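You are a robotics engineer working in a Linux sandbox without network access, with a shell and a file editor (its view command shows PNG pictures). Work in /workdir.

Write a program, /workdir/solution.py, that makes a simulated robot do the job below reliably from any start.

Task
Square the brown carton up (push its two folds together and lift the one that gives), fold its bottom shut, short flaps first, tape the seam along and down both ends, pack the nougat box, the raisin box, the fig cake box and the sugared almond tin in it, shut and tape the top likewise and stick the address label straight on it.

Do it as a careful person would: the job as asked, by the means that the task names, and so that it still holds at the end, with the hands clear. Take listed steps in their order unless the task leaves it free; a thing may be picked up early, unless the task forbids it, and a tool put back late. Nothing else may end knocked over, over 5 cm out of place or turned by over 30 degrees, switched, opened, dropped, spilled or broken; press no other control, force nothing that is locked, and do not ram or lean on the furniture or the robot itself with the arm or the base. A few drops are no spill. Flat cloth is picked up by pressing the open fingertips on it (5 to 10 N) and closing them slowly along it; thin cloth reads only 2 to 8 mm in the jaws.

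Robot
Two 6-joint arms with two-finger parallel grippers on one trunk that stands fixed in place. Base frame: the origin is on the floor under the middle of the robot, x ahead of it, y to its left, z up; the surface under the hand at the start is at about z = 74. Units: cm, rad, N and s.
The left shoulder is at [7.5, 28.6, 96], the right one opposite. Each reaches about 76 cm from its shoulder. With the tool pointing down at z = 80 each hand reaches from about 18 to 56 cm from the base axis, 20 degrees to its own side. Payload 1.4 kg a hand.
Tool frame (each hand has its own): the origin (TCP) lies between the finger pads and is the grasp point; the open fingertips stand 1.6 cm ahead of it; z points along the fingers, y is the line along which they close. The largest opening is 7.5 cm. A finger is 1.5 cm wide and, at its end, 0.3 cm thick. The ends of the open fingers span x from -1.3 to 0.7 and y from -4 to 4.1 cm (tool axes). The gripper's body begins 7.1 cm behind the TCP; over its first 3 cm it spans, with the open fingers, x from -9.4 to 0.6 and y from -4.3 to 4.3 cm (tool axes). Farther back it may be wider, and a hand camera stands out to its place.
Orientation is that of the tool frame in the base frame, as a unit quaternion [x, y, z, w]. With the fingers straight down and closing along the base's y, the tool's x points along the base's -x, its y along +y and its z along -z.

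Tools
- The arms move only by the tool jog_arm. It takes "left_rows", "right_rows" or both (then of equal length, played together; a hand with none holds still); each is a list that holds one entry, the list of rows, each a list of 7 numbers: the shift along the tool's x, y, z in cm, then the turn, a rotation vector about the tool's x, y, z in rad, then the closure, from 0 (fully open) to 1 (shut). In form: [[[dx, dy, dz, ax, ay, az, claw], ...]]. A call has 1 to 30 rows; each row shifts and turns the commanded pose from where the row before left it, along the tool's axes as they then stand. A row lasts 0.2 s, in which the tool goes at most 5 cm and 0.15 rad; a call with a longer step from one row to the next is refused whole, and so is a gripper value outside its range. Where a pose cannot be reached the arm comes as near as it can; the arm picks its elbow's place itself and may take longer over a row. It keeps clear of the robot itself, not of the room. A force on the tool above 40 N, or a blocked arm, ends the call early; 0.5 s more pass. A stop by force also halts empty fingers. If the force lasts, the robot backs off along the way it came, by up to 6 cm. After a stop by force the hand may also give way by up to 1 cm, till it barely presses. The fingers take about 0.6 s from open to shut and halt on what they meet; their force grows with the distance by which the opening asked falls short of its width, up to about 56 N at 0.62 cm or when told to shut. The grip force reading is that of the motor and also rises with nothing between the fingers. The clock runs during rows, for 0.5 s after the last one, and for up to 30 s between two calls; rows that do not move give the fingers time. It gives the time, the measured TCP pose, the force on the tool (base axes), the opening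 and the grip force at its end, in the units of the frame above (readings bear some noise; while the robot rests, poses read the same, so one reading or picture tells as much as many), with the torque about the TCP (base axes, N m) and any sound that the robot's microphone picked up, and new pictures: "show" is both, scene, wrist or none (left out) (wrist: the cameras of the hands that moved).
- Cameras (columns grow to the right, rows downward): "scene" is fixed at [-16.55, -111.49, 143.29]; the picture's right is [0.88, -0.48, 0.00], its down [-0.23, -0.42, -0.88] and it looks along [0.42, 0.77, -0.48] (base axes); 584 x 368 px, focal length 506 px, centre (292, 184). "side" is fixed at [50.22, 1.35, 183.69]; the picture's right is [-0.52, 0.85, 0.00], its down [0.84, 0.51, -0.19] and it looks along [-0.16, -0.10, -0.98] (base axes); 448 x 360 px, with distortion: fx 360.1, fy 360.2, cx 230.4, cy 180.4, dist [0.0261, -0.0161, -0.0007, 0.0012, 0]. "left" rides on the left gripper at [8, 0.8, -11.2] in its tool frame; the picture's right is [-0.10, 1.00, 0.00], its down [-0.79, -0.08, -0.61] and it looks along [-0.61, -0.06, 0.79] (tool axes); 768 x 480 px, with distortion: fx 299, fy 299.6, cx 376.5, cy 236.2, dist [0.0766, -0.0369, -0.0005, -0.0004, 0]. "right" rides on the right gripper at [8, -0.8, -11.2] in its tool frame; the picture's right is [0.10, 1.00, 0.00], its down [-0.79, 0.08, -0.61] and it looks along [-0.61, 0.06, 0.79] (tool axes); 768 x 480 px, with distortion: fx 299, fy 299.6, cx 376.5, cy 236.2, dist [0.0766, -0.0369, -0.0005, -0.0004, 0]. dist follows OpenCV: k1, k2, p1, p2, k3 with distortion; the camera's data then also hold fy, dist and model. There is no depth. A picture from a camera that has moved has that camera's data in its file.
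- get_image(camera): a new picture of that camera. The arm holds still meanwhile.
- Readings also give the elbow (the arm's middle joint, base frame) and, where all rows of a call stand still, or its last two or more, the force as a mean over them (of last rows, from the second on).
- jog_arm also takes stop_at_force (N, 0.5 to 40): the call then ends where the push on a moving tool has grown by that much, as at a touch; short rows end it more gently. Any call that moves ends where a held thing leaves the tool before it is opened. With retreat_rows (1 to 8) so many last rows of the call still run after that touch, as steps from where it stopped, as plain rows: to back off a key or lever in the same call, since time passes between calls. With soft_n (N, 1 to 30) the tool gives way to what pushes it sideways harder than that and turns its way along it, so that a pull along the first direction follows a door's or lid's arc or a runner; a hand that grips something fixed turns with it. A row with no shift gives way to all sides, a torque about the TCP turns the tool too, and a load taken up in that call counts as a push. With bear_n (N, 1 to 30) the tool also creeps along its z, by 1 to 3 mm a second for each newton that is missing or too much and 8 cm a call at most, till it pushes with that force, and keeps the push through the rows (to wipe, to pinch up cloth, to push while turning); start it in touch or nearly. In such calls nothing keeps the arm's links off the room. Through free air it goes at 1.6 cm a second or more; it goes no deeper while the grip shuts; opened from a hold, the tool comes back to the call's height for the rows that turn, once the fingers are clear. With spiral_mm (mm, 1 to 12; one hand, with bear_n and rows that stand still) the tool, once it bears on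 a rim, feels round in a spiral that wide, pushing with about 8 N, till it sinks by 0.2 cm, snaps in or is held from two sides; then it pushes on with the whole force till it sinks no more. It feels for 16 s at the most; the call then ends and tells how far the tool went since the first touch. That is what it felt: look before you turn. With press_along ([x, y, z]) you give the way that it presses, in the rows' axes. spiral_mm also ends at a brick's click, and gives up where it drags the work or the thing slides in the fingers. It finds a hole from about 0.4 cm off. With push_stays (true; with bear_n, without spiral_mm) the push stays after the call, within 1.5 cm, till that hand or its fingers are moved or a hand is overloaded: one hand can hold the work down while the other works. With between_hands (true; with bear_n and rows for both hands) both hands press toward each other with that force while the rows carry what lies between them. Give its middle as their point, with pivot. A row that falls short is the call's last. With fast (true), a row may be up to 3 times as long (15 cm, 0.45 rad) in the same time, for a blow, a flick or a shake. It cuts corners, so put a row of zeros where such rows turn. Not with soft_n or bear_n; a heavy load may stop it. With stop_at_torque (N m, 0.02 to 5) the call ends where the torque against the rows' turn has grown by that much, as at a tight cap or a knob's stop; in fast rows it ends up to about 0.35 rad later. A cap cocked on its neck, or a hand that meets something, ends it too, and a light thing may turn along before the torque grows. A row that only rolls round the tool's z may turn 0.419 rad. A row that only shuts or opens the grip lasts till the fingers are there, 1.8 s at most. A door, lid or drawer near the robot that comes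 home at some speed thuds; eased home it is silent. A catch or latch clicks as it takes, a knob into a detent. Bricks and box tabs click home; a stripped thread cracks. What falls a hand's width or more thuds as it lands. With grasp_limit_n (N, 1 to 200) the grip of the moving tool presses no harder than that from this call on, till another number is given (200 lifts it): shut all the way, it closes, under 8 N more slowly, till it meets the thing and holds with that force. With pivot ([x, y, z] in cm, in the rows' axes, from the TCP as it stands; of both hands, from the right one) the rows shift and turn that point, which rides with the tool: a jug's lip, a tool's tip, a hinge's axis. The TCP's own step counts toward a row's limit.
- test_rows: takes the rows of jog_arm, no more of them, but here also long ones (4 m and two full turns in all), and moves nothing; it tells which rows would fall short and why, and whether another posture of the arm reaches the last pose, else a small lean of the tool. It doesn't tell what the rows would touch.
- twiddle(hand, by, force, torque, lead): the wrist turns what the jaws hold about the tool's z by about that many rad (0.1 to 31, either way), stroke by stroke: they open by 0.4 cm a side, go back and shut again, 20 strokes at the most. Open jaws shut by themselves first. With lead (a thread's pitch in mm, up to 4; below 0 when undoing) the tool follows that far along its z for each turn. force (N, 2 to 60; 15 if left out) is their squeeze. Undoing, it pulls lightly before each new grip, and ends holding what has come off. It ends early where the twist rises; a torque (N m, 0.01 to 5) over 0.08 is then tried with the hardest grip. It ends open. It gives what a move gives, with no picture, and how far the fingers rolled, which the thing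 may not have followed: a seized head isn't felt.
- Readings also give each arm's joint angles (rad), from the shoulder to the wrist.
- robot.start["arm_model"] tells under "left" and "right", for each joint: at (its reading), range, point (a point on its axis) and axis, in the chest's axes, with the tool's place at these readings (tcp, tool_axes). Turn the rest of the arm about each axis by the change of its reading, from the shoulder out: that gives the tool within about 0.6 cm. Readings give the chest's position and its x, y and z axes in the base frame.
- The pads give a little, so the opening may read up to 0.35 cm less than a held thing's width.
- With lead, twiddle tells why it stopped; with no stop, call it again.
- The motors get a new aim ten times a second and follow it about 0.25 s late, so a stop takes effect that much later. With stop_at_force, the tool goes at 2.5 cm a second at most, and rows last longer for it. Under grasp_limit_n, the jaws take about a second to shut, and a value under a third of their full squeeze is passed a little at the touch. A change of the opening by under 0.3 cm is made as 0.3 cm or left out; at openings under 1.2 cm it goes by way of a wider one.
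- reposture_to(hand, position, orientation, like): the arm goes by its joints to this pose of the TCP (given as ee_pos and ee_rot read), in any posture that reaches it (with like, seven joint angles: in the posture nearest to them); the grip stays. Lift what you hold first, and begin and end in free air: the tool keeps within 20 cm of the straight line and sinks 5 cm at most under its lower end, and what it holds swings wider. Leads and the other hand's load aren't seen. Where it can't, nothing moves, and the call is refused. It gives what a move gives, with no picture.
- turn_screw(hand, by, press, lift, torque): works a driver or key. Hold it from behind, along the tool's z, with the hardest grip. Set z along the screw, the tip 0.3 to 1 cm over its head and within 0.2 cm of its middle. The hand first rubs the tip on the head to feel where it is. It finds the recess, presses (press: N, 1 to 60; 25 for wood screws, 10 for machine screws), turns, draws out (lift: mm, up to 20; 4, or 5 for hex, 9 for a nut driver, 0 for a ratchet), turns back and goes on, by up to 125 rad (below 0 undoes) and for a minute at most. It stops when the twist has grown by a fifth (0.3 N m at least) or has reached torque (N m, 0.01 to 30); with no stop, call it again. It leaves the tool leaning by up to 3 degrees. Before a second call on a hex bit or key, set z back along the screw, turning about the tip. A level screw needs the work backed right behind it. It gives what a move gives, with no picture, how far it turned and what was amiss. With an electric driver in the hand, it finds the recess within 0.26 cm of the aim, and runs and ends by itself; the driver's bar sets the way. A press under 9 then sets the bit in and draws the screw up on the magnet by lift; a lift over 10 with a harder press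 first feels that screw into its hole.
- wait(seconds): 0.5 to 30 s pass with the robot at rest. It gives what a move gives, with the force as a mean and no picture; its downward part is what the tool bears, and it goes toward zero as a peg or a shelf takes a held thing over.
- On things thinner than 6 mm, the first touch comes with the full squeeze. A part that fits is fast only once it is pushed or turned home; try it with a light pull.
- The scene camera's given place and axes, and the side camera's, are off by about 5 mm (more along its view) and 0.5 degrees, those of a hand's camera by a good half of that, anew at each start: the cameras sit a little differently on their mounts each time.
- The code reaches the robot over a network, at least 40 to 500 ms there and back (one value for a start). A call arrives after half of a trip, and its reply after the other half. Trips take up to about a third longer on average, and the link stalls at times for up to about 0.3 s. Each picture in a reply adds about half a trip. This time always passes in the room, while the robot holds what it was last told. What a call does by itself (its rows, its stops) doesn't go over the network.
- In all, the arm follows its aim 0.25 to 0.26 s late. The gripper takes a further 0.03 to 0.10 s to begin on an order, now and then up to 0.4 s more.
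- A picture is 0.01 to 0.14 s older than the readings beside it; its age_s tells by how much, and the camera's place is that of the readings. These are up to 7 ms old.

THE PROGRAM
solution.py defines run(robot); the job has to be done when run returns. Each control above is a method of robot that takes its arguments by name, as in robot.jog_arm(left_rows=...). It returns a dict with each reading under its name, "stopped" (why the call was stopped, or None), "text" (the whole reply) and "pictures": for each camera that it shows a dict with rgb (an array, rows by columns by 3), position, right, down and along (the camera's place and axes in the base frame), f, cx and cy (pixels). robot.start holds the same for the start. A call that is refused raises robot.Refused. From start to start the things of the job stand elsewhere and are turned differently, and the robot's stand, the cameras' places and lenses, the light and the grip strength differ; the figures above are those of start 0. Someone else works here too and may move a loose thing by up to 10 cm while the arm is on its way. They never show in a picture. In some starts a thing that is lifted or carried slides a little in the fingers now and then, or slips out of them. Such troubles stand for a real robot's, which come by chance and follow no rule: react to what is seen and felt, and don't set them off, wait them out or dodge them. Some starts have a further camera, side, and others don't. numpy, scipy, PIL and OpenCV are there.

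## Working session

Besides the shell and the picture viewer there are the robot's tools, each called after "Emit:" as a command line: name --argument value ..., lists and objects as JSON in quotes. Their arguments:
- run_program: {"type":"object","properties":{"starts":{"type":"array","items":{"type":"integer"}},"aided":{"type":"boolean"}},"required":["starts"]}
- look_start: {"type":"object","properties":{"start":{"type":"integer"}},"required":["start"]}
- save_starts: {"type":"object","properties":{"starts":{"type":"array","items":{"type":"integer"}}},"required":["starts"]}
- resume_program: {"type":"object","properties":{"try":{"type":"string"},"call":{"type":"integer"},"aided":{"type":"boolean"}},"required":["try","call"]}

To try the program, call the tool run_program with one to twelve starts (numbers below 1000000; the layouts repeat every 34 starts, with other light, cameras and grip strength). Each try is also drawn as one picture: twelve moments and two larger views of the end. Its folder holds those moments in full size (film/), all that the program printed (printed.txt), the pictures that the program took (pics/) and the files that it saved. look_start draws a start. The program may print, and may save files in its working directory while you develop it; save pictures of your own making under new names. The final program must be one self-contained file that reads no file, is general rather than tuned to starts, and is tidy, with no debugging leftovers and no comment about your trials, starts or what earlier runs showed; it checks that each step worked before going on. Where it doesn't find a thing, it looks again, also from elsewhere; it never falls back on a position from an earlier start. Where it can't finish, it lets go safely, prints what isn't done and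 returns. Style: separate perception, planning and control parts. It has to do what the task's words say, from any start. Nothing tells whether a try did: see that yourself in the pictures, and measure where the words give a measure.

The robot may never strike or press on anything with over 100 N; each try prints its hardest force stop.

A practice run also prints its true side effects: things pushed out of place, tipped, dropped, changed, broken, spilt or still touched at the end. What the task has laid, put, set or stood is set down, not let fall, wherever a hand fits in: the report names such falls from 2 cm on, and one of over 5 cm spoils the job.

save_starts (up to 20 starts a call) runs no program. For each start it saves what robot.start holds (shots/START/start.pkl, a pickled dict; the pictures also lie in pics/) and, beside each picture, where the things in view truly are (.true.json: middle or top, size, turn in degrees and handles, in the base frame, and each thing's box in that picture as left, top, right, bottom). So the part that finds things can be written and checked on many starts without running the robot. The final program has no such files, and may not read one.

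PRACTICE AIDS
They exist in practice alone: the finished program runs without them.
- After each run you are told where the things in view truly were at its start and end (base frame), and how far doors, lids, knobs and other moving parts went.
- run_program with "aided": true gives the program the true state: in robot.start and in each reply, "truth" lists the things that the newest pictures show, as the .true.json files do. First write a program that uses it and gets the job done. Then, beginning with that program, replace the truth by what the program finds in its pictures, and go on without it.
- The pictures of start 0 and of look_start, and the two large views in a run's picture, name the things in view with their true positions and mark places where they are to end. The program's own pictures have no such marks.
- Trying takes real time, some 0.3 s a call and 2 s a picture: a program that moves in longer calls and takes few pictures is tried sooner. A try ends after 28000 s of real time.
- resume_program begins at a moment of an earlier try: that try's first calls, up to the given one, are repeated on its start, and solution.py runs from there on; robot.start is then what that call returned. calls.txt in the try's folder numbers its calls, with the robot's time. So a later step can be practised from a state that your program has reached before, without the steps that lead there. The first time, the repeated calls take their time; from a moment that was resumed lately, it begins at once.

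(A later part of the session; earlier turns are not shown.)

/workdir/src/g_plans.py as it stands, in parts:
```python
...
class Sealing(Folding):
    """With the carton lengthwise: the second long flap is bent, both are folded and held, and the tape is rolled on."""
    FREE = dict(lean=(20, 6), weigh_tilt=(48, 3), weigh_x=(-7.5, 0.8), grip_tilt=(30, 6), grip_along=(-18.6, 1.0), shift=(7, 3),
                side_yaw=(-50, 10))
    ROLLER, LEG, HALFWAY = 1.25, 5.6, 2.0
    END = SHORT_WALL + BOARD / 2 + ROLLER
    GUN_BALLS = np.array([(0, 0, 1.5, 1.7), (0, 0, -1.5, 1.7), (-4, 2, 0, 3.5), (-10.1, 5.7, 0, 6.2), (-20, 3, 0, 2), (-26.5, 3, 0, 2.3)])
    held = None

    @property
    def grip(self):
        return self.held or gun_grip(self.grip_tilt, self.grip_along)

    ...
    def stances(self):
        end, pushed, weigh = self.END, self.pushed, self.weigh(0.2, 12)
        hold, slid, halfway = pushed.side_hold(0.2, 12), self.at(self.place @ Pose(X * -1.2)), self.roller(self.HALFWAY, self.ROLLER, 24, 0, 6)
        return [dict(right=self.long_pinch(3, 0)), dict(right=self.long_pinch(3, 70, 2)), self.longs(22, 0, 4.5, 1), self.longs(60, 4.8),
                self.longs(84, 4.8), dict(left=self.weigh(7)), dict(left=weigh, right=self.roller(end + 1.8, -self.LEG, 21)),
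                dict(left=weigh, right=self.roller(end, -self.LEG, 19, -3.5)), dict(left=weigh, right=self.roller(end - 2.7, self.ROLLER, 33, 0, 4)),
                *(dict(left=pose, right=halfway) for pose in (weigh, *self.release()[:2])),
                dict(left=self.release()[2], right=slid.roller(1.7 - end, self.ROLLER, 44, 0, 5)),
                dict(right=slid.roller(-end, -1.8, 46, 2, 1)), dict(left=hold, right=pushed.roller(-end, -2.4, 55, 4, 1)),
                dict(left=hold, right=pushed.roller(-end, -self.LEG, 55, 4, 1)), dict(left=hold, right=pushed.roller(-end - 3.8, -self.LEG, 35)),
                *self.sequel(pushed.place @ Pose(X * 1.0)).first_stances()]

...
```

```bash
cd /workdir && cat src/h_rig.py src/i_eyes.py src/k_job.py && cat dev/x_job.py
```

```text
# ======================================================================================================================
# Control: the arms and the cameras
# ======================================================================================================================
class Trouble(Exception):
    """A step has not gone as it should."""


def check(condition, trouble):
    if not condition:
        raise Trouble(trouble)


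class Aim:
    """What an arm is asked for in one row: a reading, the joints' lead for its push, and the closure."""

    def __init__(self, pose, lead, claw):
        self.pose, self.lead, self.claw = pose, lead, claw
        self.command, self.drift, self.trim = pose, np.zeros(6), np.zeros(3)


class Arm:
    """One arm's readings, and the commands that bring its soft, rubbing joints where they are wanted."""

    def __init__(self, hand):
        self.hand, self.aim, self.point = hand, None, TIP
        self.weight, self.weight_at, self.load = 0.0, TIP, np.zeros((0, 4))

    def read(self, reply):
        self.at = Pose(reply[self.hand + '_ee_pos'], Rotation.from_quat(reply[self.hand + '_ee_rot']).as_matrix())
        self.force, self.gap = np.array(reply[self.hand + '_contact_force'], float), reply[self.hand + '_finger_gap']
        if self.aim is None:
            self.aim = Aim(self.at, np.zeros(6), float(np.clip(1 - self.gap / FULL_GAP, 0, 1)))

    def carry(self, weight=0.0, at=TIP, balls=np.zeros((0, 4))):
        self.weight, self.weight_at, self.load = weight, at, balls

    def forget(self):
        """The robot has set its command to where the tool is."""
        self.aim = Aim(self.at, np.zeros(6), self.aim.claw)

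    @property
    def error(self):
        """From the fingertips, or the point that works, to where it should be."""
        return self.aim.pose @ self.point - self.at @ self.point

    def command(self, aims):
        """Works out each aim's command, which leads the joints by their friction, the load and the push."""
        last, q_last = self.aim, solve_arm(self.hand, self.aim.pose)[0]
        for aim_ in aims:
            q = solve_arm(self.hand, aim_.pose)[0]
            aim_.drift = np.clip(last.drift + (q - q_last) / 0.004, -1, 1)
            aim_.trim = last.trim * math.exp(-norm(aim_.pose.p - last.pose.p) / 15)
            friction = vec(0.004, 0.006 + 0.0002 * norm((aim_.pose.p - ARM_BASE[self.hand])[:2]), 0.009, 0.007, 0.008, 0.006)
            lead = friction * aim_.drift + aim_.lead + strain(self.hand, Push(aim_.pose, Z * self.weight, self.weight_at))
            aim_.command = (tool_pose(self.hand, q + lead) @ tool_pose(self.hand, q).inv() @ aim_.pose).shifted(aim_.trim)
            last, q_last = aim_, q
        return aims


class Rig:
    """Both arms and the cameras. Poses are the true ones; the world knows how they read."""

    def __init__(self, robot, world):
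        self.robot, self.world, self.heard = robot, world, ''
        self.arms = {hand: Arm(hand) for hand in HANDS}
        self.take(robot.start)
        pictures = robot.start['pictures']
        self.fixed_cameras = [name for name in pictures if name not in HANDS]
        self.mounts = {hand: View(hand, pictures[hand]).pose.inv() @ self.arms[hand].at for hand in HANDS}

    def take(self, reply):
        if 'left_ee_pos' in reply:
            for arm in self.arms.values():
                arm.read(reply)
        self.heard += str(reply.get('heard') or '')
        return reply

    def call(self, name, **arguments):
        try:
            return self.take(getattr(self.robot, name)(**arguments))
        except self.robot.Refused as refusal:
            raise Trouble(f'the robot refused a call ({refusal})') from None

    def wait(self, seconds):
        self.call('wait', seconds=seconds)

    def view(self, name, picture=None):
        """A new picture of that camera, or a given one, made ready for fitting."""
        view = View(name, picture or self.call('get_image', camera=name)['pictures'][name])
        view.arms = [block for hand in HANDS for block in arm_blocks(hand, self.at(hand), self.arms[hand].gap)]
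        if name in HANDS:
            view.tool = view.pose @ self.mounts[name]
            seen_from = view.tool @ self.at(name).inv()
            view.arms = [block.moved(seen_from) for block in view.arms]
        self.world.balance(view)
        return view

    def at(self, hand):
        return self.world.tool(hand, self.arms[hand].at)

    def goal(self, hand):
        return self.world.tool(hand, self.arms[hand].aim.pose)

    def gap(self, hand):
        return self.arms[hand].gap

    def move(self, left=None, right=None, speed=8.0, rest=1, **options):
        """Follows waypoints: each a pose or push, a closure, or a pair of both. Then rests for some rows."""
        ways = {hand: way if isinstance(way, list) else [way] for hand, way in zip(HANDS, (left, right)) if way is not None}
        tracks = {hand: [self.arms[hand].aim] for hand in ways}
        for i in range(max(map(len, ways.values()))):
            ends = {hand: self.next_aim(hand, tracks[hand][-1], way[i] if i < len(way) else ()) for hand, way in ways.items()}
            count = math.ceil(max(self.rows_between(tracks[hand][-1], end, speed) for hand, end in ends.items()))
            for hand, end in ends.items():
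                start = tracks[hand][-1]
                tracks[hand] += [Aim(start.pose.toward(end.pose, t), start.lead + (end.lead - start.lead) * t, end.claw)
                                 for t in np.linspace(0, 1, count + 1)[1:]]
        self.play({hand: track[1:] for hand, track in tracks.items()}, rest, options)

    def both(self, stances, **how):
        self.move([stance['left'] for stance in stances], [stance['right'] for stance in stances], **how)

    def next_aim(self, hand, last, waypoint):
        pose, lead, claw = last.pose, last.lead, last.claw
        for part in waypoint if isinstance(waypoint, tuple) else (waypoint,):
            if isinstance(part, Pose):
                pose, lead = self.world.reading(hand, part), strain(hand, part)
            else:
                claw = float(part)
        return Aim(pose, lead, claw)

    @staticmethod
    def rows_between(start, end, speed):
        distance, angle = start.pose.gap(end.pose)
        return max(1, 5 * distance / speed - 1e-6, angle / 0.1, abs(end.lead - start.lead).max() / 0.02)

    def play(self, tracks, rest, options):
        """Sends the aims as rows, both hands' together, in calls of 30 at most."""
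        tracks = {hand: self.arms[hand].command(track + [copy.copy(track[-1]) for _ in range(rest)]) for hand, track in tracks.items()}
        steps, last = [], {hand: self.arms[hand].aim for hand in tracks}
        for aims in (dict(zip(tracks, row)) for row in zip(*tracks.values())):
            count = math.ceil(max(1, *(np.max(last[hand].command.gap(aims[hand].command) / vec(4.9, 0.148)) for hand in aims)))
            for t in np.linspace(0, 1, count + 1)[1:]:
                steps.append({hand: copy.copy(aims[hand]) for hand in aims})
                for hand in aims:
                    steps[-1][hand].command = last[hand].command.toward(aims[hand].command, t)
            last = aims
        for part in np.array_split(steps, math.ceil(len(steps) / 30)):
            self.jog(part, options)

    def jog(self, steps, options):
        rows = {}
        for hand in steps[0]:
            aims = [self.arms[hand].aim] + [step[hand] for step in steps]
            changes = [(a.command.inv() @ b.command, b.claw) for a, b in zip(aims, aims[1:])]
            rows[hand + '_rows'] = [[[*map(float, d.p), *map(float, rotvec(d.R)), claw] for d, claw in changes]]
        reply = self.call('jog_arm', **rows, **options)
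        for hand, aim_ in steps[-1].items():
            self.arms[hand].aim = aim_
        short = {hand: norm(self.arms[hand].error) for hand in steps[0] if hand + ' hand out of reach' in reply['text']}
        for hand in HANDS if reply['stopped'] else short:
            self.arms[hand].forget()
        check(not reply['stopped'], reply['stopped'])
        check(max(short.values(), default=0) < 2.5, 'a hand fell short of its goal')

    def grip(self, force, *hands):
        """Shuts the jaws."""
        self.move(**dict.fromkeys(hands, 1), rest=6, grasp_limit_n=force)

    def settle(self, *hands, within=0.15, tries=2):
        """In free air: trims the commands till the tools stand at their goals."""
        for _ in range(tries):
            off = [hand for hand in hands if within < norm(self.arms[hand].error) < 2.2]
            for hand in off:
                self.arms[hand].aim.trim = self.arms[hand].aim.trim + self.arms[hand].error
            if off:
                self.move(**dict.fromkeys(off, ()))

    def reach(self, speed=6.0, **ways):
        """Moves through free air and settles."""
        self.move(**ways, speed=speed)
        self.settle(*ways)

    def track(self, tries=3, within=0.5, speed=6.0, **goals):
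        """In touch: goes to the goals and leans the commands on till the tools are there; gives the error left."""
        for _ in range(tries):
            self.move(**goals, speed=speed)
            error = max(norm(self.arms[hand].error) for hand in goals)
            for hand in goals:
                self.arms[hand].aim.trim = self.arms[hand].aim.trim + 0.8 * self.arms[hand].error
            if error < within:
                break
        return error

    def lift(self, height, *hands):
        """Stops pushing, where the tools have got to, and raises them."""
        for hand in hands:
            self.arms[hand].aim.trim = np.zeros(3)
        self.move(**{hand: [self.at(hand).shifted(Z * z) for z in (0.4, height)] for hand in hands})

    def room(self, hand, gap=None, save=()):
        """The arm's room, with its jaws that far open, among the things, save the named ones, and beside the other arm."""
        balls = lambda arm, opening=None: np.r_[hand_balls(arm.gap if opening is None or arm.weight else opening), arm.load]
        idle = Room(self.world, other(hand), balls(self.arms[other(hand)]))
        centres, radii = idle.balls(solve_arm(other(hand), self.arms[other(hand)].at)[0])
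        return Room(self.world, hand, balls(self.arms[hand], gap), self.world.blocks(*save), (centres[0], radii))

    def apart(self, hand, goal):
        """The room between the arms if this one went to the goal."""
        reads = {side: self.world.reading(hand, goal) if side == hand else self.arms[side].at for side in HANDS}
        return arms_apart(*(solve_arm(side, read)[0] for side, read in reads.items()))[0]

    def travel(self, hand, goal, claw=None, save=()):
        """Goes to the goal by a way that keeps clear of everything."""
        arm = self.arms[hand]
        claw = arm.aim.claw if claw is None else claw
        room = self.room(hand, FULL_GAP * (1 - claw), save)
        read = self.world.reading(hand, goal)
        start, (end, stretch) = solve_arm(hand, arm.aim.pose)[0], solve_arm(hand, read)
        check(min(stretch, *(end - JOINT_LOW), *(JOINT_HIGH - end)) > 0, f'the {hand} hand cannot reach its place')
        path = next(filter(None, (room.route(start, end, spare) for spare in (5, 3, 1.5, 0.6))), None)
        check(path, f'there is no way for the {hand} hand')
        self.play({hand: [Aim(pose, np.zeros(6), claw) for pose in room.paced(path)]}, 1, {})

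    def feel(self, hand, way, reach):
        """Creeps along a line till something holds the tool back, and gives the pose on the line at which it does."""
        arm, start, idle = self.arms[hand], self.goal(hand), self.arms[hand].force
        for gone in np.arange(0.25, reach, 0.25):
            if arm.error @ way < 0.36:
                arm.aim.trim = arm.aim.trim + 0.7 * (arm.error - way * (arm.error @ way))
            self.move(**{hand: start.shifted(way * gone)}, speed=2.5)
            if arm.error @ way > 0.6 or (idle - arm.force) @ way > 3.5:
                return self.goal(hand).shifted(-way * (arm.error @ way))
        raise Trouble(f'the {hand} hand felt nothing')

    def skim(self, hand, way, reach, hover):
        """Touches the table, then creeps along just over it; gives the pose at which an edge stops it, or None."""
        arm = self.arms[hand]
        self.settle(hand)
        idle, gone = arm.force, 0.0
        start = self.feel(hand, -Z, 3.0).shifted(Z * hover)
        self.move(**{hand: [start.shifted(Z * 0.8), start.shifted(Z * 0.15)]}, speed=4)
        for _ in range(math.ceil(reach / 0.3) + 6):
            load, error = arm.force - idle, start.shifted(way * gone) @ TIP - self.at(hand) @ TIP
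            if load[2] > 4 and error[2] > 0.12:
                arm.aim.trim = arm.aim.trim + Z * 0.3
            elif gone > 0.5 and (error @ way > 0.7 or -load @ way > 3.5):
                return start.shifted(way * (gone - error @ way))
            else:
                arm.aim.trim = arm.aim.trim + Z * 0.7 * (error[2] if gone else error[2] + 0.1)
                gone += 0.3
            if gone > reach:
                break
            self.move(**{hand: start.shifted(way * gone)}, speed=2.5)
        return None


def look_pose(hand, x, y, z, yaw, tilt, roll):
    """A pose of the left hand from which it looks over the table, or the like one of the right hand."""
    side = 1 if hand == 'left' else -1
    return tip_at((x, side * (y + 4) - 4, z), down(side * yaw, tilt) @ rot(Z, side * roll))


class Eyes:
    """Takes pictures, from the places that it takes, and brings the world up to date with them."""
    REST = (28, 30, 101, -15, 18, 0)
    ROUNDS = ([(36, 28, 97, 0, 8, 0), (38, 24, 95, -20, 20, 70), (47, 14, 95, -22, 42, 0), (40, 18, 96, -10, 15, -70), REST],
              [(46, 36, 99, 5, 30, 0), (44, 8, 99, -25, 25, -40), (32, 14, 97, -20, 2, 30), REST])

    def __init__(self, rig, world):
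        self.rig, self.world = rig, world

    def rest(self, *hands):
        for hand in hands:
            if not self.resting(hand):
                self.rig.travel(hand, look_pose(hand, *self.REST))

    def resting(self, hand):
        return norm(self.rig.goal(hand).p - look_pose(hand, *self.REST).p) < 2

    def views(self, *hands):
        return [self.rig.view(name) for name in (*hands, *self.rig.fixed_cameras)]

    def see(self, name, *hands, guesses=()):
        """Looks at a thing with these hands' cameras and the fixed ones; gives the views, or None if it does not show."""
        world, views = self.world, self.views(*hands)
        if world.update(views, name, guesses):
            return views
        shape, numbers = world.shapes[name], world.belief[name]
        if shape is LOOKS[name][0] and len(numbers) == 3:
            if world.find(views, name):
                return views
            world.put(name, shape, numbers, np.full(3, 2.0))
        return None

    def seek(self, name, guesses=()):
        """Looks for a thing from one place after another, with the hands that are empty."""
        hands = [hand for hand in HANDS if not self.rig.arms[hand].weight]
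        for look in (self.REST, *self.ROUNDS[0][:-1], *self.ROUNDS[1][:-1]):
            for hand in hands:
                with contextlib.suppress(Trouble):
                    self.rig.travel(hand, look_pose(hand, *look[:2], max(look[2], 101), *look[3:]), 0)
            if self.see(name, *hands, guesses=guesses):
                return
        raise Trouble(f'the {name} is not to be seen')

    def survey(self):
        """Finds all the things, and on the way learns how far the hands are from their readings."""
        rig, world = self.rig, self.world
        first = [rig.view(name, picture) for name, picture in rig.robot.start['pictures'].items()]
        for name in ('carton', 'table', 'poster'):
            world.find(first, name)
        for looks in self.ROUNDS:
            views = {hand: [] for hand in HANDS}
            for look in looks:
                for hand in HANDS[::-1]:
                    rig.travel(hand, look_pose(hand, *look), 0)
                    views[hand].append(rig.view(hand))
                if world.shapes:
                    world.learn(world.fit([views[hand][-1] for hand in HANDS], list(world.shapes)))
            fixed = self.views()
            for name in (name for name in LOOKS if name not in world.shapes):
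                world.find(views['left' if name in ('table', 'feeder', *GOODS) else 'right'] + fixed, name)
            if len(world.shapes) == len(LOOKS):
                world.floor = TABLE
                return
        raise Trouble('not found: ' + ', '.join(name for name in LOOKS if name not in world.shapes))


# ======================================================================================================================
# The job
# ======================================================================================================================
class Job:
    def __init__(self, robot):
        self.world = World()
        self.rig = Rig(robot, self.world)
        self.eyes = Eyes(self.rig, self.world)
        self.erecting, self.closing, self.filling, self.taping, self.sticking = self.skills = [
            skill(self.rig, self.eyes) for skill in (Erecting, Closing, Filling, Taping, Sticking)]

    def prepare(self):
        self.eyes.survey()
        schedule = Schedule(self.world)
        for skill in self.skills:
            skill.schedule = schedule

    def steps(self):
        """What is to be done, in words and as calls."""
        erecting, closing, filling, taping, sticking = self.skills
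        step = lambda words, action, *arguments: (words, partial(action.__self__.insist, action, *arguments))
        shutting = lambda end, hinge: [
            step(f'crease one short {end} flap', closing.crease, hinge, 2),
            step(f'crease the other short {end} flap', closing.crease, hinge, 0),
            step(f'fold the short {end} flaps', closing.fold_shorts, hinge),
            step(f'bend one long {end} flap in', closing.tuck, hinge),
            step(f'bend the other long {end} flap in', closing.turn_and_bend, hinge),
            step(f'fold the long {end} flaps', closing.fold_longs, hinge),
            step(f'tape the {end}', taping.tape, hinge),
            step('put the tape gun back', taping.put_back)]
        return [('find the things', self.prepare), ('clear the work area', filling.clear),
                step('square the carton up', erecting.square), step('stand it bottom up', erecting.upend),
                *shutting('bottom', BOTTOM_UP),
                step('lay it on its end', erecting.topple), step('stand it top up', erecting.right),
                *(step(f'pack the {name}', filling.pack, name) for name in Packing.SLOTS),
                *shutting('top', TOP_UP),
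                step('take the label', sticking.peel), ('stick the label on', sticking.stick),
                ('clear the hands', partial(self.eyes.rest, *HANDS))]

    def let_go(self):
        """Sets down what the hands carry, and takes them out of the way."""
        self.taping.back_off()
        actions = [self.taping.put_back] + [partial(self.filling.park, name) for name in GOODS if name in self.world.held]
        for action in actions + [partial(self.eyes.rest, hand) for hand in HANDS]:
            with contextlib.suppress(Trouble):
                action()


def run(robot):
    job = Job(robot)
    steps = job.steps()
    for done, (_, action) in enumerate(steps):
        try:
            action()
        except Trouble as trouble:
            job.let_go()
            print(f'Stopped: {trouble}. Not done: ' + '; '.join(words for words, _ in steps[done:-1]) + '.')
            return
    print('Done.')
STOP = None
PATIENCE = 1
TROUBLES = [0]
_back_off = Skill.back_off
def _dback(self):
    TROUBLES[0] += 1
    say('RETRY after', str(sys.exc_info()[1]))
    if TROUBLES[0] > PATIENCE: raise SystemError('out of patience')
    return _back_off(self)
Skill.back_off = _dback
def run(robot):
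    job = Job(robot); _truths(robot.start)
    since = restore(job)
    try:
        for i, (words, action) in enumerate(job.steps()):
            if since and i < int(since): continue
            if i == STOP: break
            mark(job, str(i)); say('>>', words)
            action()
        else:
            print('Done.')
    except Exception as e:
        say('END', i, words, repr(e)[:200], ' '.join('%s:%d' % (f.name, f.lineno) for f in traceback.extract_tb(e.__traceback__)[-5:]), loud=True)
    mark(job, 'end' if i != STOP else str(i))
```

```bash
cd /workdir; cat tools/tape.py; python3 tools/tape.py 104 318 373 | cut -c1-170
```

```text
# tape.py run a b: roller against the true carton
exec(open('/workdir/tools/vis.py').read())
d=rundir(*sys.argv[1].split('_')); L=log_of(d); S=pickle.load(open(d+'/states.pkl','rb')); np.set_printoptions(precision=1)
F=sorted(glob.glob(d+'/fit*.pkl')); Ws=[(int(f[-7:-4]),_unflat(pickle.load(open(f,'rb')))[0]) for f in F]; Ws=[(c,w) for c,w in Ws if 'gun' in w.held]
for r in L:
    if int(sys.argv[2])<=r['call']<=int(sys.argv[3]) and r['name']!='get_image' and Ws:
        W=min(Ws,key=lambda cw:abs(cw[0]-r['call']))[1]
        T=truth_of(r); st=true_state(T); tl=lambda h:(lambda t:t.nudged(hand_slope(h,t)@r['flaws'][h]))(tool_of(r,h))
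        G=tl('right')@W.place('gun')@GUN_ROLLER; o='%d %s'%(r['call'],[w for w in r['where'].split() if not w.startswith('roll')][0].split(':')[0][-9:])
        if st:
            M=st[0]; up=M.R[2,2]>0; K=Pose(M.p,M.R if up else M.R@rot(X,180)); K=K if K.R[0,0]>0 else K.spun(180)
            o+=' c%s y%.0f tip%.1f roller%s'%(M.p[:2],K.yaw,math.degrees(math.asin(K.R[2,0])),K.inv()@G.p-Z*5.0)+' fl%s'%(st[2] if up else st[3])[1::2].round()
        else: o+=' abs%s'%G.p
        if 'red tape gun' in T: o+=' gun%s'%(T['red tape gun']['centre']-G@vec(-13.6,4.8,0))
        print((o+' s%.0f F%s l%.1f %s'%(math.degrees(math.asin(G.R[0,0])),np.round(r['right_contact_force']).astype(int),(tl('left')@EDGE)[2]-74,r.get('heard') or '')).replace('[ ','[').replace('  ',' ').replace('. ',' '))
318 approach c[47.4 -12.1] y2 tip-0.1 roller[15.1 -0.3 2.6] fl[51 47.] gun[0.1 0.4 0.1] s38 F[-2 1 -4] l24.2 
319 approach c[47.4 -12.1] y2 tip-0.1 roller[14.9 -0.3 2.5] fl[51 47.] gun[0.1 0.4 0.1] s37 F[-1 1 -5] l24.2 
320 tape c[47.4 -12.2] y2 tip-0.1 roller[14.9 -0.3 2.6] fl[53 53.] gun[0.1 0.4 0.2] s37 F[-2 0 -6] l21.1 
321 tape c[47.4 -12.1] y2 tip-0.2 roller[14.9 -0.3 2.6] fl[73 68.] gun[0.1 0.4 0.1] s38 F[-2 0 -5] l18.9 
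322 tape c[47.4 -12.1] y2 tip-0.2 roller[15 -0.3 2.6] fl[73 68.] gun[0.1 0.4 0.1] s38 F[-1 0 -5] l18.9 
323 tape c[47.4 -12.1] y2 tip-0.2 roller[15 -0.3 2.7] fl[90 88.] gun[0.1 0.4 0.1] s38 F[-1 1 -4] l17.1 
324 y_far_leg c[47.4 -12.1] y2 tip-0.2 roller[14.3 -0.2 0.3] fl[90 88.] gun[0.2 0.4 0.1] s31 F[0 0 -4] l17.1 
325 y_far_leg c[47.5 -12.1] y2 tip-0.1 roller[13.8 -0.2 -6.8] fl[90 88.] gun[0.1 0.5 0.1] s21 F[-2 1 -5] l17.1 
326 y_far_leg c[47.5 -12.1] y2 tip-0.1 roller[14.4 -0.3 -5.6] fl[90 88.] gun[0.3 0.3 -0.3] s22 F[-4 1 -4] l17.1 
327 y_far_leg c[47.5 -12.1] y2 tip-0.1 roller[13.4 -0.3 -5.6] fl[90 88.] gun[0.2 0.3 -0.3] s20 F[-2 1 -4] l17.1 
328 y_far_leg c[47.1 -12.1] y2 tip1.6 roller[12.9 -0.2 -6 ] fl[90 88.] gun[0.3 0.3 -0.3] s20 F[4 0 -3] l17.2 
329 y_far_leg c[47 -12.1] y2 tip1.8 roller[12.9 -0.2 -4.8] fl[90 88.] gun[0.4 0.3 -0.4] s22 F[6 0 -3] l17.2 
330 y_far_leg c[47 -12.1] y2 tip1.7 roller[12.4 -0.3 -1.8] fl[90 88.] gun[0.4 0.2 -0.4] s28 F[5 0 -3] l17.2 
335 y_far_leg c[47.4 -12.1] y2 tip-0.2 roller[11.7 -0.6 1.3] fl[89 88.] gun[0.3 0.4 -0.2] s34 F[2 0 -4] l17.2 
336 y_far_leg c[47.4 -12.1] y2 tip-0.2 roller[10.4 -0.5 2.3] fl[90 88.] gun[0.3 0.5 -0.2] s36 F[3 0 -4] l17.2 
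337 y_far_leg c[47.4 -12.1] y2 tip-0.2 roller[9.9 -0.6 2.2] fl[90 88.] gun[0.3 0.5 -0.1] s36 F[2 0 -3] l17.2 
338 lay_seam c[47.4 -12.1] y2 tip-0.1 roller[8.8 -0.5 1.7] fl[90 90.] gun[0.3 0.4 0 ] s36 F[1 0 0] l17.1 rip
339 lay_seam c[47.4 -12.1] y2 tip-0.1 roller[6 -0.6 1.6] fl[90 90.] gun[0.2 0.6 0.2] s34 F[3 -1 4] l17.1 rip
340 lay_seam c[47.4 -12.1] y2 tip-0.1 roller[2.4 -0.1 1.3] fl[90 90.] gun[0.1 0.3 0.5] s30 F[3 0 4] l17.1 rip
341 _far_half c[47.4 -12.1] y2 tip-0.1 roller[2.4 -0.1 1.3] fl[90 90.] gun[0.1 0.3 0.5] s30 F[2 -1 5] l21.4 
346 lay_seam c[47.3 -12.1] y2 tip-0.0 roller[-2.5 0.1 1.3] fl[90 90.] gun[0.2 0.1 0.4] s38 F[2 1 4] l21.4 rip, rip
347 lay_seam c[47.3 -12.1] y2 tip-0.0 roller[-7.1 -0.2 1.2] fl[90 90.] gun[0.1 0.1 0.4] s46 F[2 0 4] l21.4 rip
348 lay_seam c[47.3 -12.1] y2 tip-0.0 roller[-10.8 -0.2  1.3] fl[90 90.] gun[0.1 0.1 0.3] s49 F[1 0 4] l21.4 rip
349 near_half c[47.3 -12.1] y2 tip-0.1 roller[-14.7 -0.4 -2.4] fl[90 90.] gun[0.1 -0.1 0.1] s45 F[2 -1 -3] l21.4 
350 near_half c[47.3 -12.1] y2 tip-0.1 roller[-14.8 -0.6 -4.7] fl[90 90.] gun[0 0 0.1] s43 F[0 0 -3] l21.4 
351 near_half c[47.3 -12.1] y2 tip-0.1 roller[-13.8 -0.2 -3.4] fl[90 90.] gun[0.1 -0  0.1] s43 F[-1 0 -4] l21.4 
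352 near_half c[47.3 -12.1] y2 tip-0.1 roller[-13  -0.2 -1.9] fl[90 90.] gun[0.1 -0  0.1] s43 F[-1 0 -5] l21.4 
353 near_half c[48.4 -12.2] y2 tip-0.0 roller[-12.9 -0.4 -1.2] fl[90 90.] gun[0.1 0.1 0.1] s46 F[-1 0 -5] l21.4 
354 near_half c[51.7 -12.1] y2 tip-0.0 roller[-12.9 -0.8 -0.8] fl[90 90.] gun[0 0.3 0.1] s54 F[-1 1 -4] l21.4 
355 _near_leg c[53.8 -12.1] y2 tip-0.0 roller[-12.9 -0.3 -3.8] fl[90 90.] gun[0.1 0.3 0 ] s55 F[0 0 -4] l21.4 
356 _near_leg c[54.9 -12 ] y1 tip-0.0 roller[-13  -0.1 -2 ] fl[90 90.] gun[0.2 0.1 -0 ] s56 F[-2 0 -5] l21.4 
357 _near_leg c[55 -12.1] y2 tip-0.0 roller[-13  -0.1 -2 ] fl[90 90.] gun[0.2 0.2 0 ] s56 F[-1 0 -5] l21.1 
361 _near_leg c[55 -12.] y2 tip-0.2 roller[-13  -0.1 -2 ] fl[90 90.] gun[0.1 0.1 -0 ] s56 F[-1 0 -4] l19.6 
362 _near_leg c[55 -12.1] y2 tip-0.2 roller[-13  0  -1.9] fl[90 90.] gun[0.1 0.1 -0 ] s56 F[0 0 -5] l17.0 
363 _near_leg c[55 -12.1] y2 tip-0.1 roller[-12.9 -0.1 -2.3] fl[90 90.] gun[0 0.3 0 ] s56 F[-2 0 -4] l17.0 
364 _near_leg c[55 -12.1] y2 tip-0.1 roller[-12.9 -0.3 -4.2] fl[90 90.] gun[0.1 0.3 -0 ] s56 F[-2 -1 -3] l17.0 
365 _near_leg c[55 -12.1] y2 tip-0.1 roller[-12.9 -0.3 -5.7] fl[90 90.] gun[0.1 0.3 0 ] s56 F[-2 -1 -2] l17.0 
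366 _near_leg c[55 -12.1] y2 tip-0.1 roller[-12.8 -0  -5.6] fl[90 90.] gun[0.1 0.3 0 ] s45 F[-4 1 -5] l17.0 
367 _near_leg c[55 -12.] y2 tip-0.2 roller[-12.9 -0  -5.5] fl[90 90.] gun[0 0.3 0 ] s38 F[-4 1 -4] l17.0 snap
368 _near_leg c[55 -12.] y2 tip-0.1 roller[-17.2 -0.1 -6 ] fl[90 90.] gun[0.1 0.3 0.1] s35 F[1 0 -4] l17.0 
369 _near_leg c[55 -12.] y2 tip-0.1 roller[-17.5 -0.2  0.7] fl[90 90.] gun[0.1 0.2 0 ] s35 F[0 0 -4] l17.0 
370 _near_leg c[55 -12.] y2 tip-0.1 roller[-17.5 -0.2  0.8] fl[90 90.] gun[0.1 0.2 -0 ] s35 F[0 0 -5] l27.2 
```

```bash
cd /workdir && cat tools/plan1.py | head -40; sed -n '/^class Schedule/,$p' src/g_plans.py; grep -n "def gun_grip" -A8 src/g_plans.py; sed -n '/^class Push/,/^def arms_apart/p' src/f_room.py
```

```text
exec(open('/workdir/tools/vis.py').read())
def show(p): return '%2.0f %3.0f %3.0f'%(*p.place.p[:2],p.place.yaw)
def why(W,p):
    """stance, hand and kind of the worst lack"""
    out=[]
    for i,st in enumerate(p.stances()):
        q=copy.copy(p); q.stances=lambda: [st]; q.footprints=lambda: []
        w=Plan.wants(q,W); names=[h[0]+k for h in HANDS if h in st for k in ('J','T','P','O','F')]+['apart']
        if w.max()>1.5: out.append('%d%s%.0f'%(i,names[w.argmax()],w.max()))
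    q=copy.copy(p); q.stances=lambda: []
    w=Plan.wants(q,W)
    if w.size and w.max()>1.5: out.append(('edge' if w.argmax()%2 else 'thing')+':%.0f'%w.max())
    return ','.join(out)
if __name__=='__main__':
  for s in eval(sys.argv[1]):
    W=oracle(s); t0=time.time(); line='%2d'%s
    if 'g' in sys.argv[2]: W.belief.set('gun',(60,-150,0),(1,1,1))
    def go(tag,plans,lee):
        global line
        w=tune(W,plans,vec(*lee)); 
        if tag in sys.argv[2]:
            line+=' |%s %s w%.1f %s'%(tag,show(plans[0]),w,';'.join(why(W,p) for p in plans))
            if 'v' in sys.argv[2]: line+=' '+' '.join('%s=%.0f'%(k,getattr(p,k)) for p in plans for k in p.FREE)
        return plans[0]
    sq=go('S',[Squaring(on_table(49.5,-9,0))],(8,10,12))
    if 'A' in sys.argv[2]: go('A',[Upending(on_table(41.5,-3.5,64),start=sq.fold@Pose((5.6,11,0))),Tucking(hinge=BOTTOM_UP)],(5,5,8))
    if 'B' in sys.argv[2] or 'T' in sys.argv[2]: b=go('B',[Sealing(on_table(46,-11,0),hinge=BOTTOM_UP,sequel=lambda p:Toppling(start=p))],(5,6,10))
    if 'T' in sys.argv[2]: t=go('T',[Toppling(on_table(47.3,-4,0),start=b.pushed.place@Pose(X))],(5,6,10)); go('R',[Righting(on_table(44,-4,10),start=t.place)],(5,6,10))
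    if 'P' in sys.argv[2]: go('P',[Packing(on_table(40,-2.5,55))],(6,8,12))
    if 'a' in sys.argv[2]: go('a',[Tucking(on_table(41.5,-3.5,64),hinge=TOP_UP)],(5,5,8))
    if 'b' in sys.argv[2]: go('b',[Sealing(on_table(47,-12,0),hinge=TOP_UP,sequel=Labelling)],(5,6,10))
    print(line,'%.0fs'%(time.time()-t0),flush=True)
class Schedule:
    """The plans of all the steps, each at the place where it has most room, and the part of the table that they need."""

    def __init__(self, world):
        def placed(leeway, *plans):
            tune(world, plans, vec(*leeway))
            return plans[0]

        self.square = placed((8, 10, 12), Squaring(on_table(49.5, -9, 0)))
        self.upend = Upending(start=self.square.fold @ Pose((HEIGHT / 2 + 0.8, LENGTH / 2, 0)))
        self.tuck = {BOTTOM_UP: placed((5, 5, 8), Tucking(on_table(41.5, -3.5, 64), hinge=BOTTOM_UP), self.upend),
                     TOP_UP: placed((5, 5, 8), Tucking(on_table(41.5, -3.5, 64), hinge=TOP_UP))}
        self.seal = {BOTTOM_UP: placed((5, 6, 10), Sealing(on_table(46, -11, 0), hinge=BOTTOM_UP, sequel=Toppling.starting)),
                     TOP_UP: placed((5, 6, 10), Sealing(on_table(47, -12, 0), hinge=TOP_UP, sequel=Labelling))}
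        self.topple = placed((5, 6, 10), Toppling(on_table(47.3, -4, 0), start=self.seal[BOTTOM_UP].pushed.place @ Pose(X)))
        self.right = placed((5, 6, 10), Righting(on_table(44, -4, 10), start=self.topple.place))
        self.pack = placed((6, 8, 12), Packing(on_table(40, -2.5, 55)))
        self.slide = placed((), Sliding(self.square.place, start=world.place('carton')))
        plans = [self.square, self.upend, *self.tuck.values(), *self.seal.values(), self.topple, self.right, self.pack]
        moves = [(self.right, self.pack)] + [(self.tuck[hinge], self.seal[hinge]) for hinge in self.tuck]
        self.footprints = [block for plan in plans + [self.slide] for block in plan.footprints()]
        self.footprints += [footprint(a.place.toward(b.place, share)) for a, b in moves for share in (0.3, 0.6)]
        balls = np.vstack([plan.taken(world) for plan in plans])
        self.balls = balls[balls[:, 2] - balls[:, 3] < TABLE + 9]

    def room(self, points):
        """From the points to what the carton and the arms will take up."""
        arms = spatial.distance.cdist(points.reshape(-1, 3), self.balls[:, :3]) - self.balls[:, 3]
        return np.minimum(distances(self.footprints, points).min(-1), arms.min(1).reshape(points.shape[:-1]))

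    def packing_grip(self, world, name):
        return best_of(world, Fetching.options(world, name, [self.pack.grip(name)]))

    def misplaced(self, world, name):
        """Whether one of the goods is in the way, or out of reach for the grip in which it is packed."""
        return self.room(rim(world.blocks_of(name))).min() < 2.2 or self.packing_grip(world, name).lack > 2.5

    def parking(self, world, name):
        """The plan for setting the thing in the hand down at a free place, from which it can be packed."""
        length, width, height = GOODS[name][0]
        spots = [(x, y, heading(vec(x, y, 0) - ARM_BASE['left']) + turn)
                 for x in np.arange(20, 58, 1.5) for y in np.arange(4, 62, 1.5) for turn in (0, -35, 35, -70, 70)]
        outline = np.array([(u * length / 2, v * width / 2, height) for u in (-1, 0, 1) for v in (-1, 1)])
        points = np.array([on_table(*spot) @ outline for spot in spots])
        others = world.blocks(name, 'carton')
        lacks = np.max([(4 - self.room(points).min(1)) / 0.7, (4.5 - distances(others, points - Z * (height - 1)).min((1, 2))) / 0.9,
                        (2 - world.spare(points).min(1)) / 0.6, (norm((points.mean(1) - ARM_BASE['left'])[:, :2]) - 42) / 3], 0)
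        lacks, best = np.maximum(lacks, 0), None
        for i in np.argsort(lacks + norm((points.mean(1) - (34, 30, 0))[:, :2]) / 100)[:250]:
            if best and best.lack < lacks[i] + 0.3:
                break
            put, again = (Fetching(on_table(*spots[i]), thing=name, grip=grip) for grip in (world.place(name).inv(), self.pack.grip(name)))
            put.lack = max(lacks[i], put.wants(world).max(), again.wants(world).max())
            best = put if not best or put.lack < best.lack else best
        return best
363:def gun_grip(tilt, along):
364-    """The right hand's pose on the gun's handle, from the roller."""
365-    c, s = cos_sin(tilt)
366-    return Pose((along, HANDLE_Y, -0.6), aim(vec(s, 0, -c), vec(-1, 0, -1)))
367-
368-
369-class Sealing(Folding):
370-    """With the carton lengthwise: the second long flap is bent, both are folded and held, and the tape is rolled on."""
371-    FREE = dict(lean=(20, 6), weigh_tilt=(48, 3), weigh_x=(-7.5, 0.8), grip_tilt=(30, 6), grip_along=(-18.6, 1.0), shift=(7, 3),
class Push(Pose):
    """A tool pose at which the tool is to exert a force (base axes) at a point of its own."""

    def __init__(self, pose, force=(0, 0, 0), own=TIP):
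        super().__init__(pose.p, pose.R)
        self.force, self.own = np.array(force, float), np.array(own, float)


def strain(hand, pose):
    """How far the soft joints must be led past the pose for its push, short of where the arm would count as blocked."""
    if not isinstance(pose, Push):
        return np.zeros(6)
    axes, origins, _ = joint_axes(hand, solve_arm(hand, pose)[0])
    levers = np.cross(axes, pose @ pose.own - origins)
    lead = levers @ pose.force / JOINT_STIFFNESS
    return lead * min(1.0, 9.8 / max(norm(lead @ levers), 1e-6))


def arms_apart(left, right):
```

```bash
cd /workdir && cat tools/dry.py; cat tools/vis.py | head -70
```

```text
# dry.py "range(34)" [v]: the whole job on a kinematic stand-in, with true places
exec(open('/workdir/tools/vis.py').read())
import traceback
V=len(sys.argv)>2
class Fake:
    Refused=KeyError
    def __init__(s,k): s.start=pickle.load(open('/workdir/shots/%d/start.pkl'%[j for j in range(k%34,1000,34) if os.path.exists('/workdir/shots/%d/start.pkl'%j)][0],'rb'))
def note(s):
    if s.split(':')[0] not in [n.split(':')[0] for n in NOTES]: NOTES.append(s)
def jog(self,steps,options):
    global SIM,NC; SIM+=0.2*len(steps)+0.8; NC+=1
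    where=sys._getframe(2).f_code.co_name; f=sys._getframe(2)
    while isinstance(f.f_locals.get('self'),(Rig,Eyes)): f=f.f_back
    tag='%s%d'%(f.f_code.co_name,f.f_lineno)+('<'+f.f_back.f_code.co_name if f.f_code.co_name in ('approach','roll') else '')
    for h in steps[0]:
        arm=self.arms[h]; q=np.array([solve_arm(h,s[h].pose)[0] for s in steps]); ms=[solve_arm(h,s[h].command) for s in steps]
        m=min(min(st,*(a-JOINT_LOW),*(JOINT_HIGH-a)) for a,st in ms)
        if m<0.0: note('%s %s J:%.2f'%(tag,h[0],m))
        if where!='travel':
            room=self.room(h,None,('carton',*[n for n in CUR if n in self.world.shapes])); room.others=None; g=room.gaps(q)
            if g[:,:2].min()<-0.3: note('%s %s trunk:%.1f'%(tag,h[0],g[:,:2].min()))
            if g[:,3:].min()<0.2: note('%s %s thing:%.1f'%(tag,h[0],g[:,3:].min()))
        arm.aim=steps[-1][h]; arm.at=arm.aim.pose
        arm.gap=FULL_GAP*(1-arm.aim.claw) if arm.aim.claw<1 else f.f_locals.get('width',arm.gap if arm.weight else 0.3)
    a=arms_apart(*[np.array([solve_arm(h,s[h].command if h in s else self.arms[h].aim.command)[0] for s in steps]) for h in HANDS]).min()
    if a<1.5: note('%s apart:%.1f'%(tag,a))
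Rig.jog=jog
def wait(self,t):
    global SIM; SIM+=t
Rig.wait=wait
Rig.skim=lambda self,h,way,reach,hover:(self.move(**{h:self.goal(h).shifted(way*1.8+Z*(TABLE+hover-(self.goal(h)@TIP)[2]))}),self.goal(h))[1]
def see(self,name,*hands,guesses=()):
    global NP; NP+=len(hands)+2
    if guesses: self.world.expect(name,*guesses[0])
    return [1]
Eyes.see=see; Eyes.views=lambda *a:[]; World.colour=lambda *a:None; World.update=lambda *a:True
def survey(self):
    o=oracle(S); 
    for n in o.shapes: self.world.put(n,o.shapes[n],o.belief[n],[.3]*3)
    self.world.floor=TABLE; self.rest(*HANDS)
Eyes.survey=survey
Skill.insist=lambda self,step,*a:step(*a)
_take=Handling.take
def take(self,plan,*a):
    CUR[:]=[plan.thing]
    if plan.wants(self.world).max()>2.5: note('take %s lack:%.0f'%(plan.thing[:3],plan.wants(self.world).max()))
    _take(self,plan,*a)
Handling.take=take
_sd=Handling.set_down
def sd(self,plan):
    CUR[:]=[plan.thing]
    if plan.thing!='gun': DID.append('%s(%.0f,%.0f)%s'%(plan.thing[:3],*plan.place.p[:2],'!%.0f'%plan.lack if plan.lack>1.5 else ''))
    _sd(self,plan)
Handling.set_down=sd
_st=Sliding.stroke
def st(self,w):
    r=_st(self,w); DID.append('slide%s%.1f'%(''.join(h[0] for h in r.points),r.shares[-1]) if r else 'NOSLIDE'); return r
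Sliding.stroke=st
_bo=Bringing.options.__func__
Bringing.options=classmethod(lambda c,*a:(DID.append('bring'),_bo(c,*a))[1])
_route=Room.route
def route(self,a,b,spare):
    t=time.time(); r=_route(self,a,b,spare)
    if r is None and V: print('     no route',self.hand,spare,'%.1fs'%(time.time()-t),'q',a,b,'gaps',*[np.r_[g[:3],g[3:-1].min(),g[-1]] for g in self.gaps(np.array([a,b]))])
    return r
Room.route=route
for S in eval(sys.argv[1]):
    NOTES,DID,CUR,SIM,NC,NP=[],[],[],0,0,0; t0=time.time(); job=Job(Fake(S))
    for words,action in job.steps():
        t=time.time(); s0=SIM
        if 'label' in words: CUR[:]=['feeder']
        try: action()
        except Trouble as e:
            tb=[f for f in traceback.extract_tb(e.__traceback__) if 'skills' in f.filename]
            NOTES.append('TROUBLE %s: %s (%s)'%(words,e,' '.join('%s%d'%(f.name,f.lineno) for f in tb))); break
        if V and words.startswith('find'): print({k:'%.0f %.0f %.0f !%.1f'%(*v.place.p[:2],v.place.yaw,v.lack) for k,v in vars(job.taping.schedule).items() if isinstance(v,Plan)})
        if V: print('   %-36s sim %3.0f cpu %.1f'%(words,SIM-s0,time.time()-t))
    print(S,'sim %.0f calls %d pics %d cpu %.0f'%(SIM,NC,NP,time.time()-t0),' '.join(DID),'|','; '.join(NOTES),flush=True)
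import sys,json,glob,pickle,time,os
os.environ.setdefault('OPENBLAS_NUM_THREADS','1')
for _f in sorted(glob.glob('/workdir/src/[a-z]_*.py')): exec(compile(open(_f).read(),_f,'exec'))
np.set_printoptions(precision=2,suppress=True,linewidth=200)
def rundir(n,s='*'): return glob.glob('/workdir/runs/%03d_start%s'%(int(n),s))[0]
def tool_of(r,h): return Pose(r[h+'_ee_pos'],Rotation.from_quat(r[h+'_ee_rot']).as_matrix())
def load(path,reply):
    p=json.load(open(path+'.json')); p['rgb']=cv2.imread(path+'.png')[:,:,::-1].copy()
    v=View(path.split('_')[-1],p); v.rgb=p['rgb']; v.tool=tool_of(reply,v.name) if v.name in HANDS else None
    v.arms=[b for h in HANDS for b in arm_blocks(h,tool_of(reply,h),reply[h+'_finger_gap'])]
    return v
def things(s):
    T={}
    for f in [f for k in range(s%34,1000,34) for f in glob.glob('/workdir/shots/%d/pics/*.true.json'%k)]:
        j=json.load(open(f))
        for t in (j if isinstance(j,list) else j['things']): T[t['name']]=t
    return T
def draw(view,e,found=None,scale=1,hid=True):
    im=cv2.resize(view.rgb[:,:,::-1],None,fx=scale,fy=scale,interpolation=cv2.INTER_CUBIC)
    if hid:
        g=np.stack(np.meshgrid(np.arange(im.shape[1]),np.arange(im.shape[0])),-1)/scale
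        m=view.hidden(g,np.median(e.distance) if len(e.distance) else 200); im[m,0]=np.minimum(im[m,0].astype(int)+70,255)
    for i,(u,a,o) in enumerate(zip(e.uv,e.along,e.outer)):
        f=1 if found is None else found[i]
        col=((0,255,0) if o else (255,255,0)) if f>0.35 else ((0,0,255) if o else (255,0,255))
        cv2.line(im,*[tuple((((u+k*a+0.5)*scale-0.5)*16).round().astype(int).tolist()) for k in (-.3,.3)],col,1,cv2.LINE_AA,4)
    return im
def sheet(ims,cols,s=1,path='/workdir/view/a.png'):
    w,h=int(ims[0].shape[1]*s),int(ims[0].shape[0]*s)
    ims=[cv2.resize(i,(w,h),interpolation=cv2.INTER_AREA) for i in ims]
    while len(ims)%cols: ims.append(ims[0]*0)
    cv2.imwrite(path,np.vstack([np.hstack(ims[i:i+cols]) for i in range(0,len(ims),cols)]))
def text(im,s): cv2.putText(im,s,(4,20),0,.7,(0,255,255),2); return im
def log_of(d):
    L=pickle.load(open(d+'/log.pkl','rb')); last={}
    for r in L:
        for k,v in last.items(): r.setdefault(k,v)
        last={k:v for k,v in r.items() if k.startswith(HANDS)}
    return L
def start_views(s):
    r=pickle.load(open('/workdir/shots/%d/start.pkl'%s,'rb')); V={}
    for n,p in r['pictures'].items():
        v=V[n]=View(n,p); v.tool=tool_of(r,n) if n in HANDS else None; v.rgb=p['rgb']; v.arms=[b for h in HANDS for b in arm_blocks(h,tool_of(r,h),r[h+'_finger_gap'])]
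    return r,V
def true_flat(T):
    t=T['brown carton back wall']; return on_table(*t['centre'][:2],heading(-np.array(t['axis'])))@Pose((0,4,0))
def true_blocks(T):
    b=lying_carton(true_flat(T)@Pose(Y*3.5))
    if 'address label' in T: t=T['address label']; b+=feeder_blocks(on_table(*t['centre'][:2],t['yaw']+90))
    for n in GOODS:
        if n in T: b+=goods_blocks(n,on_table(*T[n]['centre'][:2],T[n]['yaw']))
    return b
def truth_of(r):
    return {t['name'].replace('brown carton ', '').replace('brown carton', 'front wall'):t for t in r.get('truth') or []}
def true_state(T):
    """middle pose (z toward top), shear, top flaps, bottom flaps; None if too few parts"""
    th=next((T[k]['now'] for k in ('left wall','right wall') if k in T),None)
    if th is None: return None
    cs=cos_sin; d=vec(-cs(th)[0],cs(th)[1],0); n=vec(cs(th)[1],cs(th)[0],0)
    mid={'front':(vec(0,-7.5,0),-Y),'back':(vec(0,-7.5,0)+15*d,Y),'left':(vec(11,-7.5,0)+7.5*d,n),'right':(vec(-11,-7.5,0)+7.5*d,-n)}
    a,b=[],[]
    for w,(c,out) in mid.items():
        if w+' wall' in T: a.append(c); b.append(T[w+' wall']['centre'])
        for end,sg in (('bottom',-1),('top',1)):
            t=T.get('%s %s flap'%(w,end))
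            if t:
                co,si=cs(t['now']); a.append(c+Z*sg*((4.8 if w in('front','back') else 4.4)+3.75*co)-out*3.75*si); b.append(t['centre'])
    if len(a)<4: return None
    a,b=np.array(a),np.array(b,float); R=Rotation.align_vectors(b-b.mean(0),a-a.mean(0))[0].as_matrix(); K=Pose(b.mean(0)-R@a.mean(0),R)
    fl=lambda end:np.array([T.get('%s %s flap'%(w,end),{}).get('now',np.nan) for w in ('left','back','right','front')])
```

```bash
cd /workdir && python3 tools/plan1.py "[8,3]" Bbv; sed -i 's/right=self.roller(end + 1.8, -self.LEG, 21))/right=self.roller(end + 1.5, -self.LEG, 17))/; s/right=self.roller(end, -self.LEG, 19, -3.5)/right=self.roller(end, -self.LEG, 10, -4.5)/; s/ROLLER, LEG, HALFWAY = 1.25, 5.6, 2.0/ROLLER, LEG, HALFWAY = 1.25, 5.2, 3.0/; s/weigh_x=(-7.5, 0.8)/weigh_x=(-6.5, 0.6)/' src/g_plans.py;  python3 tools/plan1.py "[8,3]" Bbv
```

```text
 8 |B 46 -11   0 w0.0  lean=20 weigh_tilt=48 weigh_x=-8 grip_tilt=30 grip_along=-19 shift=7 side_yaw=-50 |b 50 -12   1 w0.1  lean=20 weigh_tilt=48 weigh_x=-7 grip_tilt=30 grip_along=-19 shift=7 side_yaw=-50 3s
 3 |B 44 -14   1 w0.4  lean=20 weigh_tilt=48 weigh_x=-8 grip_tilt=30 grip_along=-19 shift=7 side_yaw=-50 |b 49  -6   4 w1.2  lean=20 weigh_tilt=48 weigh_x=-8 grip_tilt=22 grip_along=-18 shift=2 side_yaw=-50 7s
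 8 |B 45 -11  -1 w0.1  lean=20 weigh_tilt=48 weigh_x=-6 grip_tilt=29 grip_along=-19 shift=8 side_yaw=-50 |b 48 -12  -2 w2.7 13rJ3 lean=20 weigh_tilt=49 weigh_x=-7 grip_tilt=34 grip_along=-19 shift=9 side_yaw=-50 6s
 3 |B 43 -10   3 w0.4  lean=20 weigh_tilt=48 weigh_x=-6 grip_tilt=28 grip_along=-18 shift=7 side_yaw=-50 |b 48 -13  -2 w2.4 13rJ2 lean=20 weigh_tilt=48 weigh_x=-7 grip_tilt=16 grip_along=-17 shift=4 side_yaw=-50 8s
```

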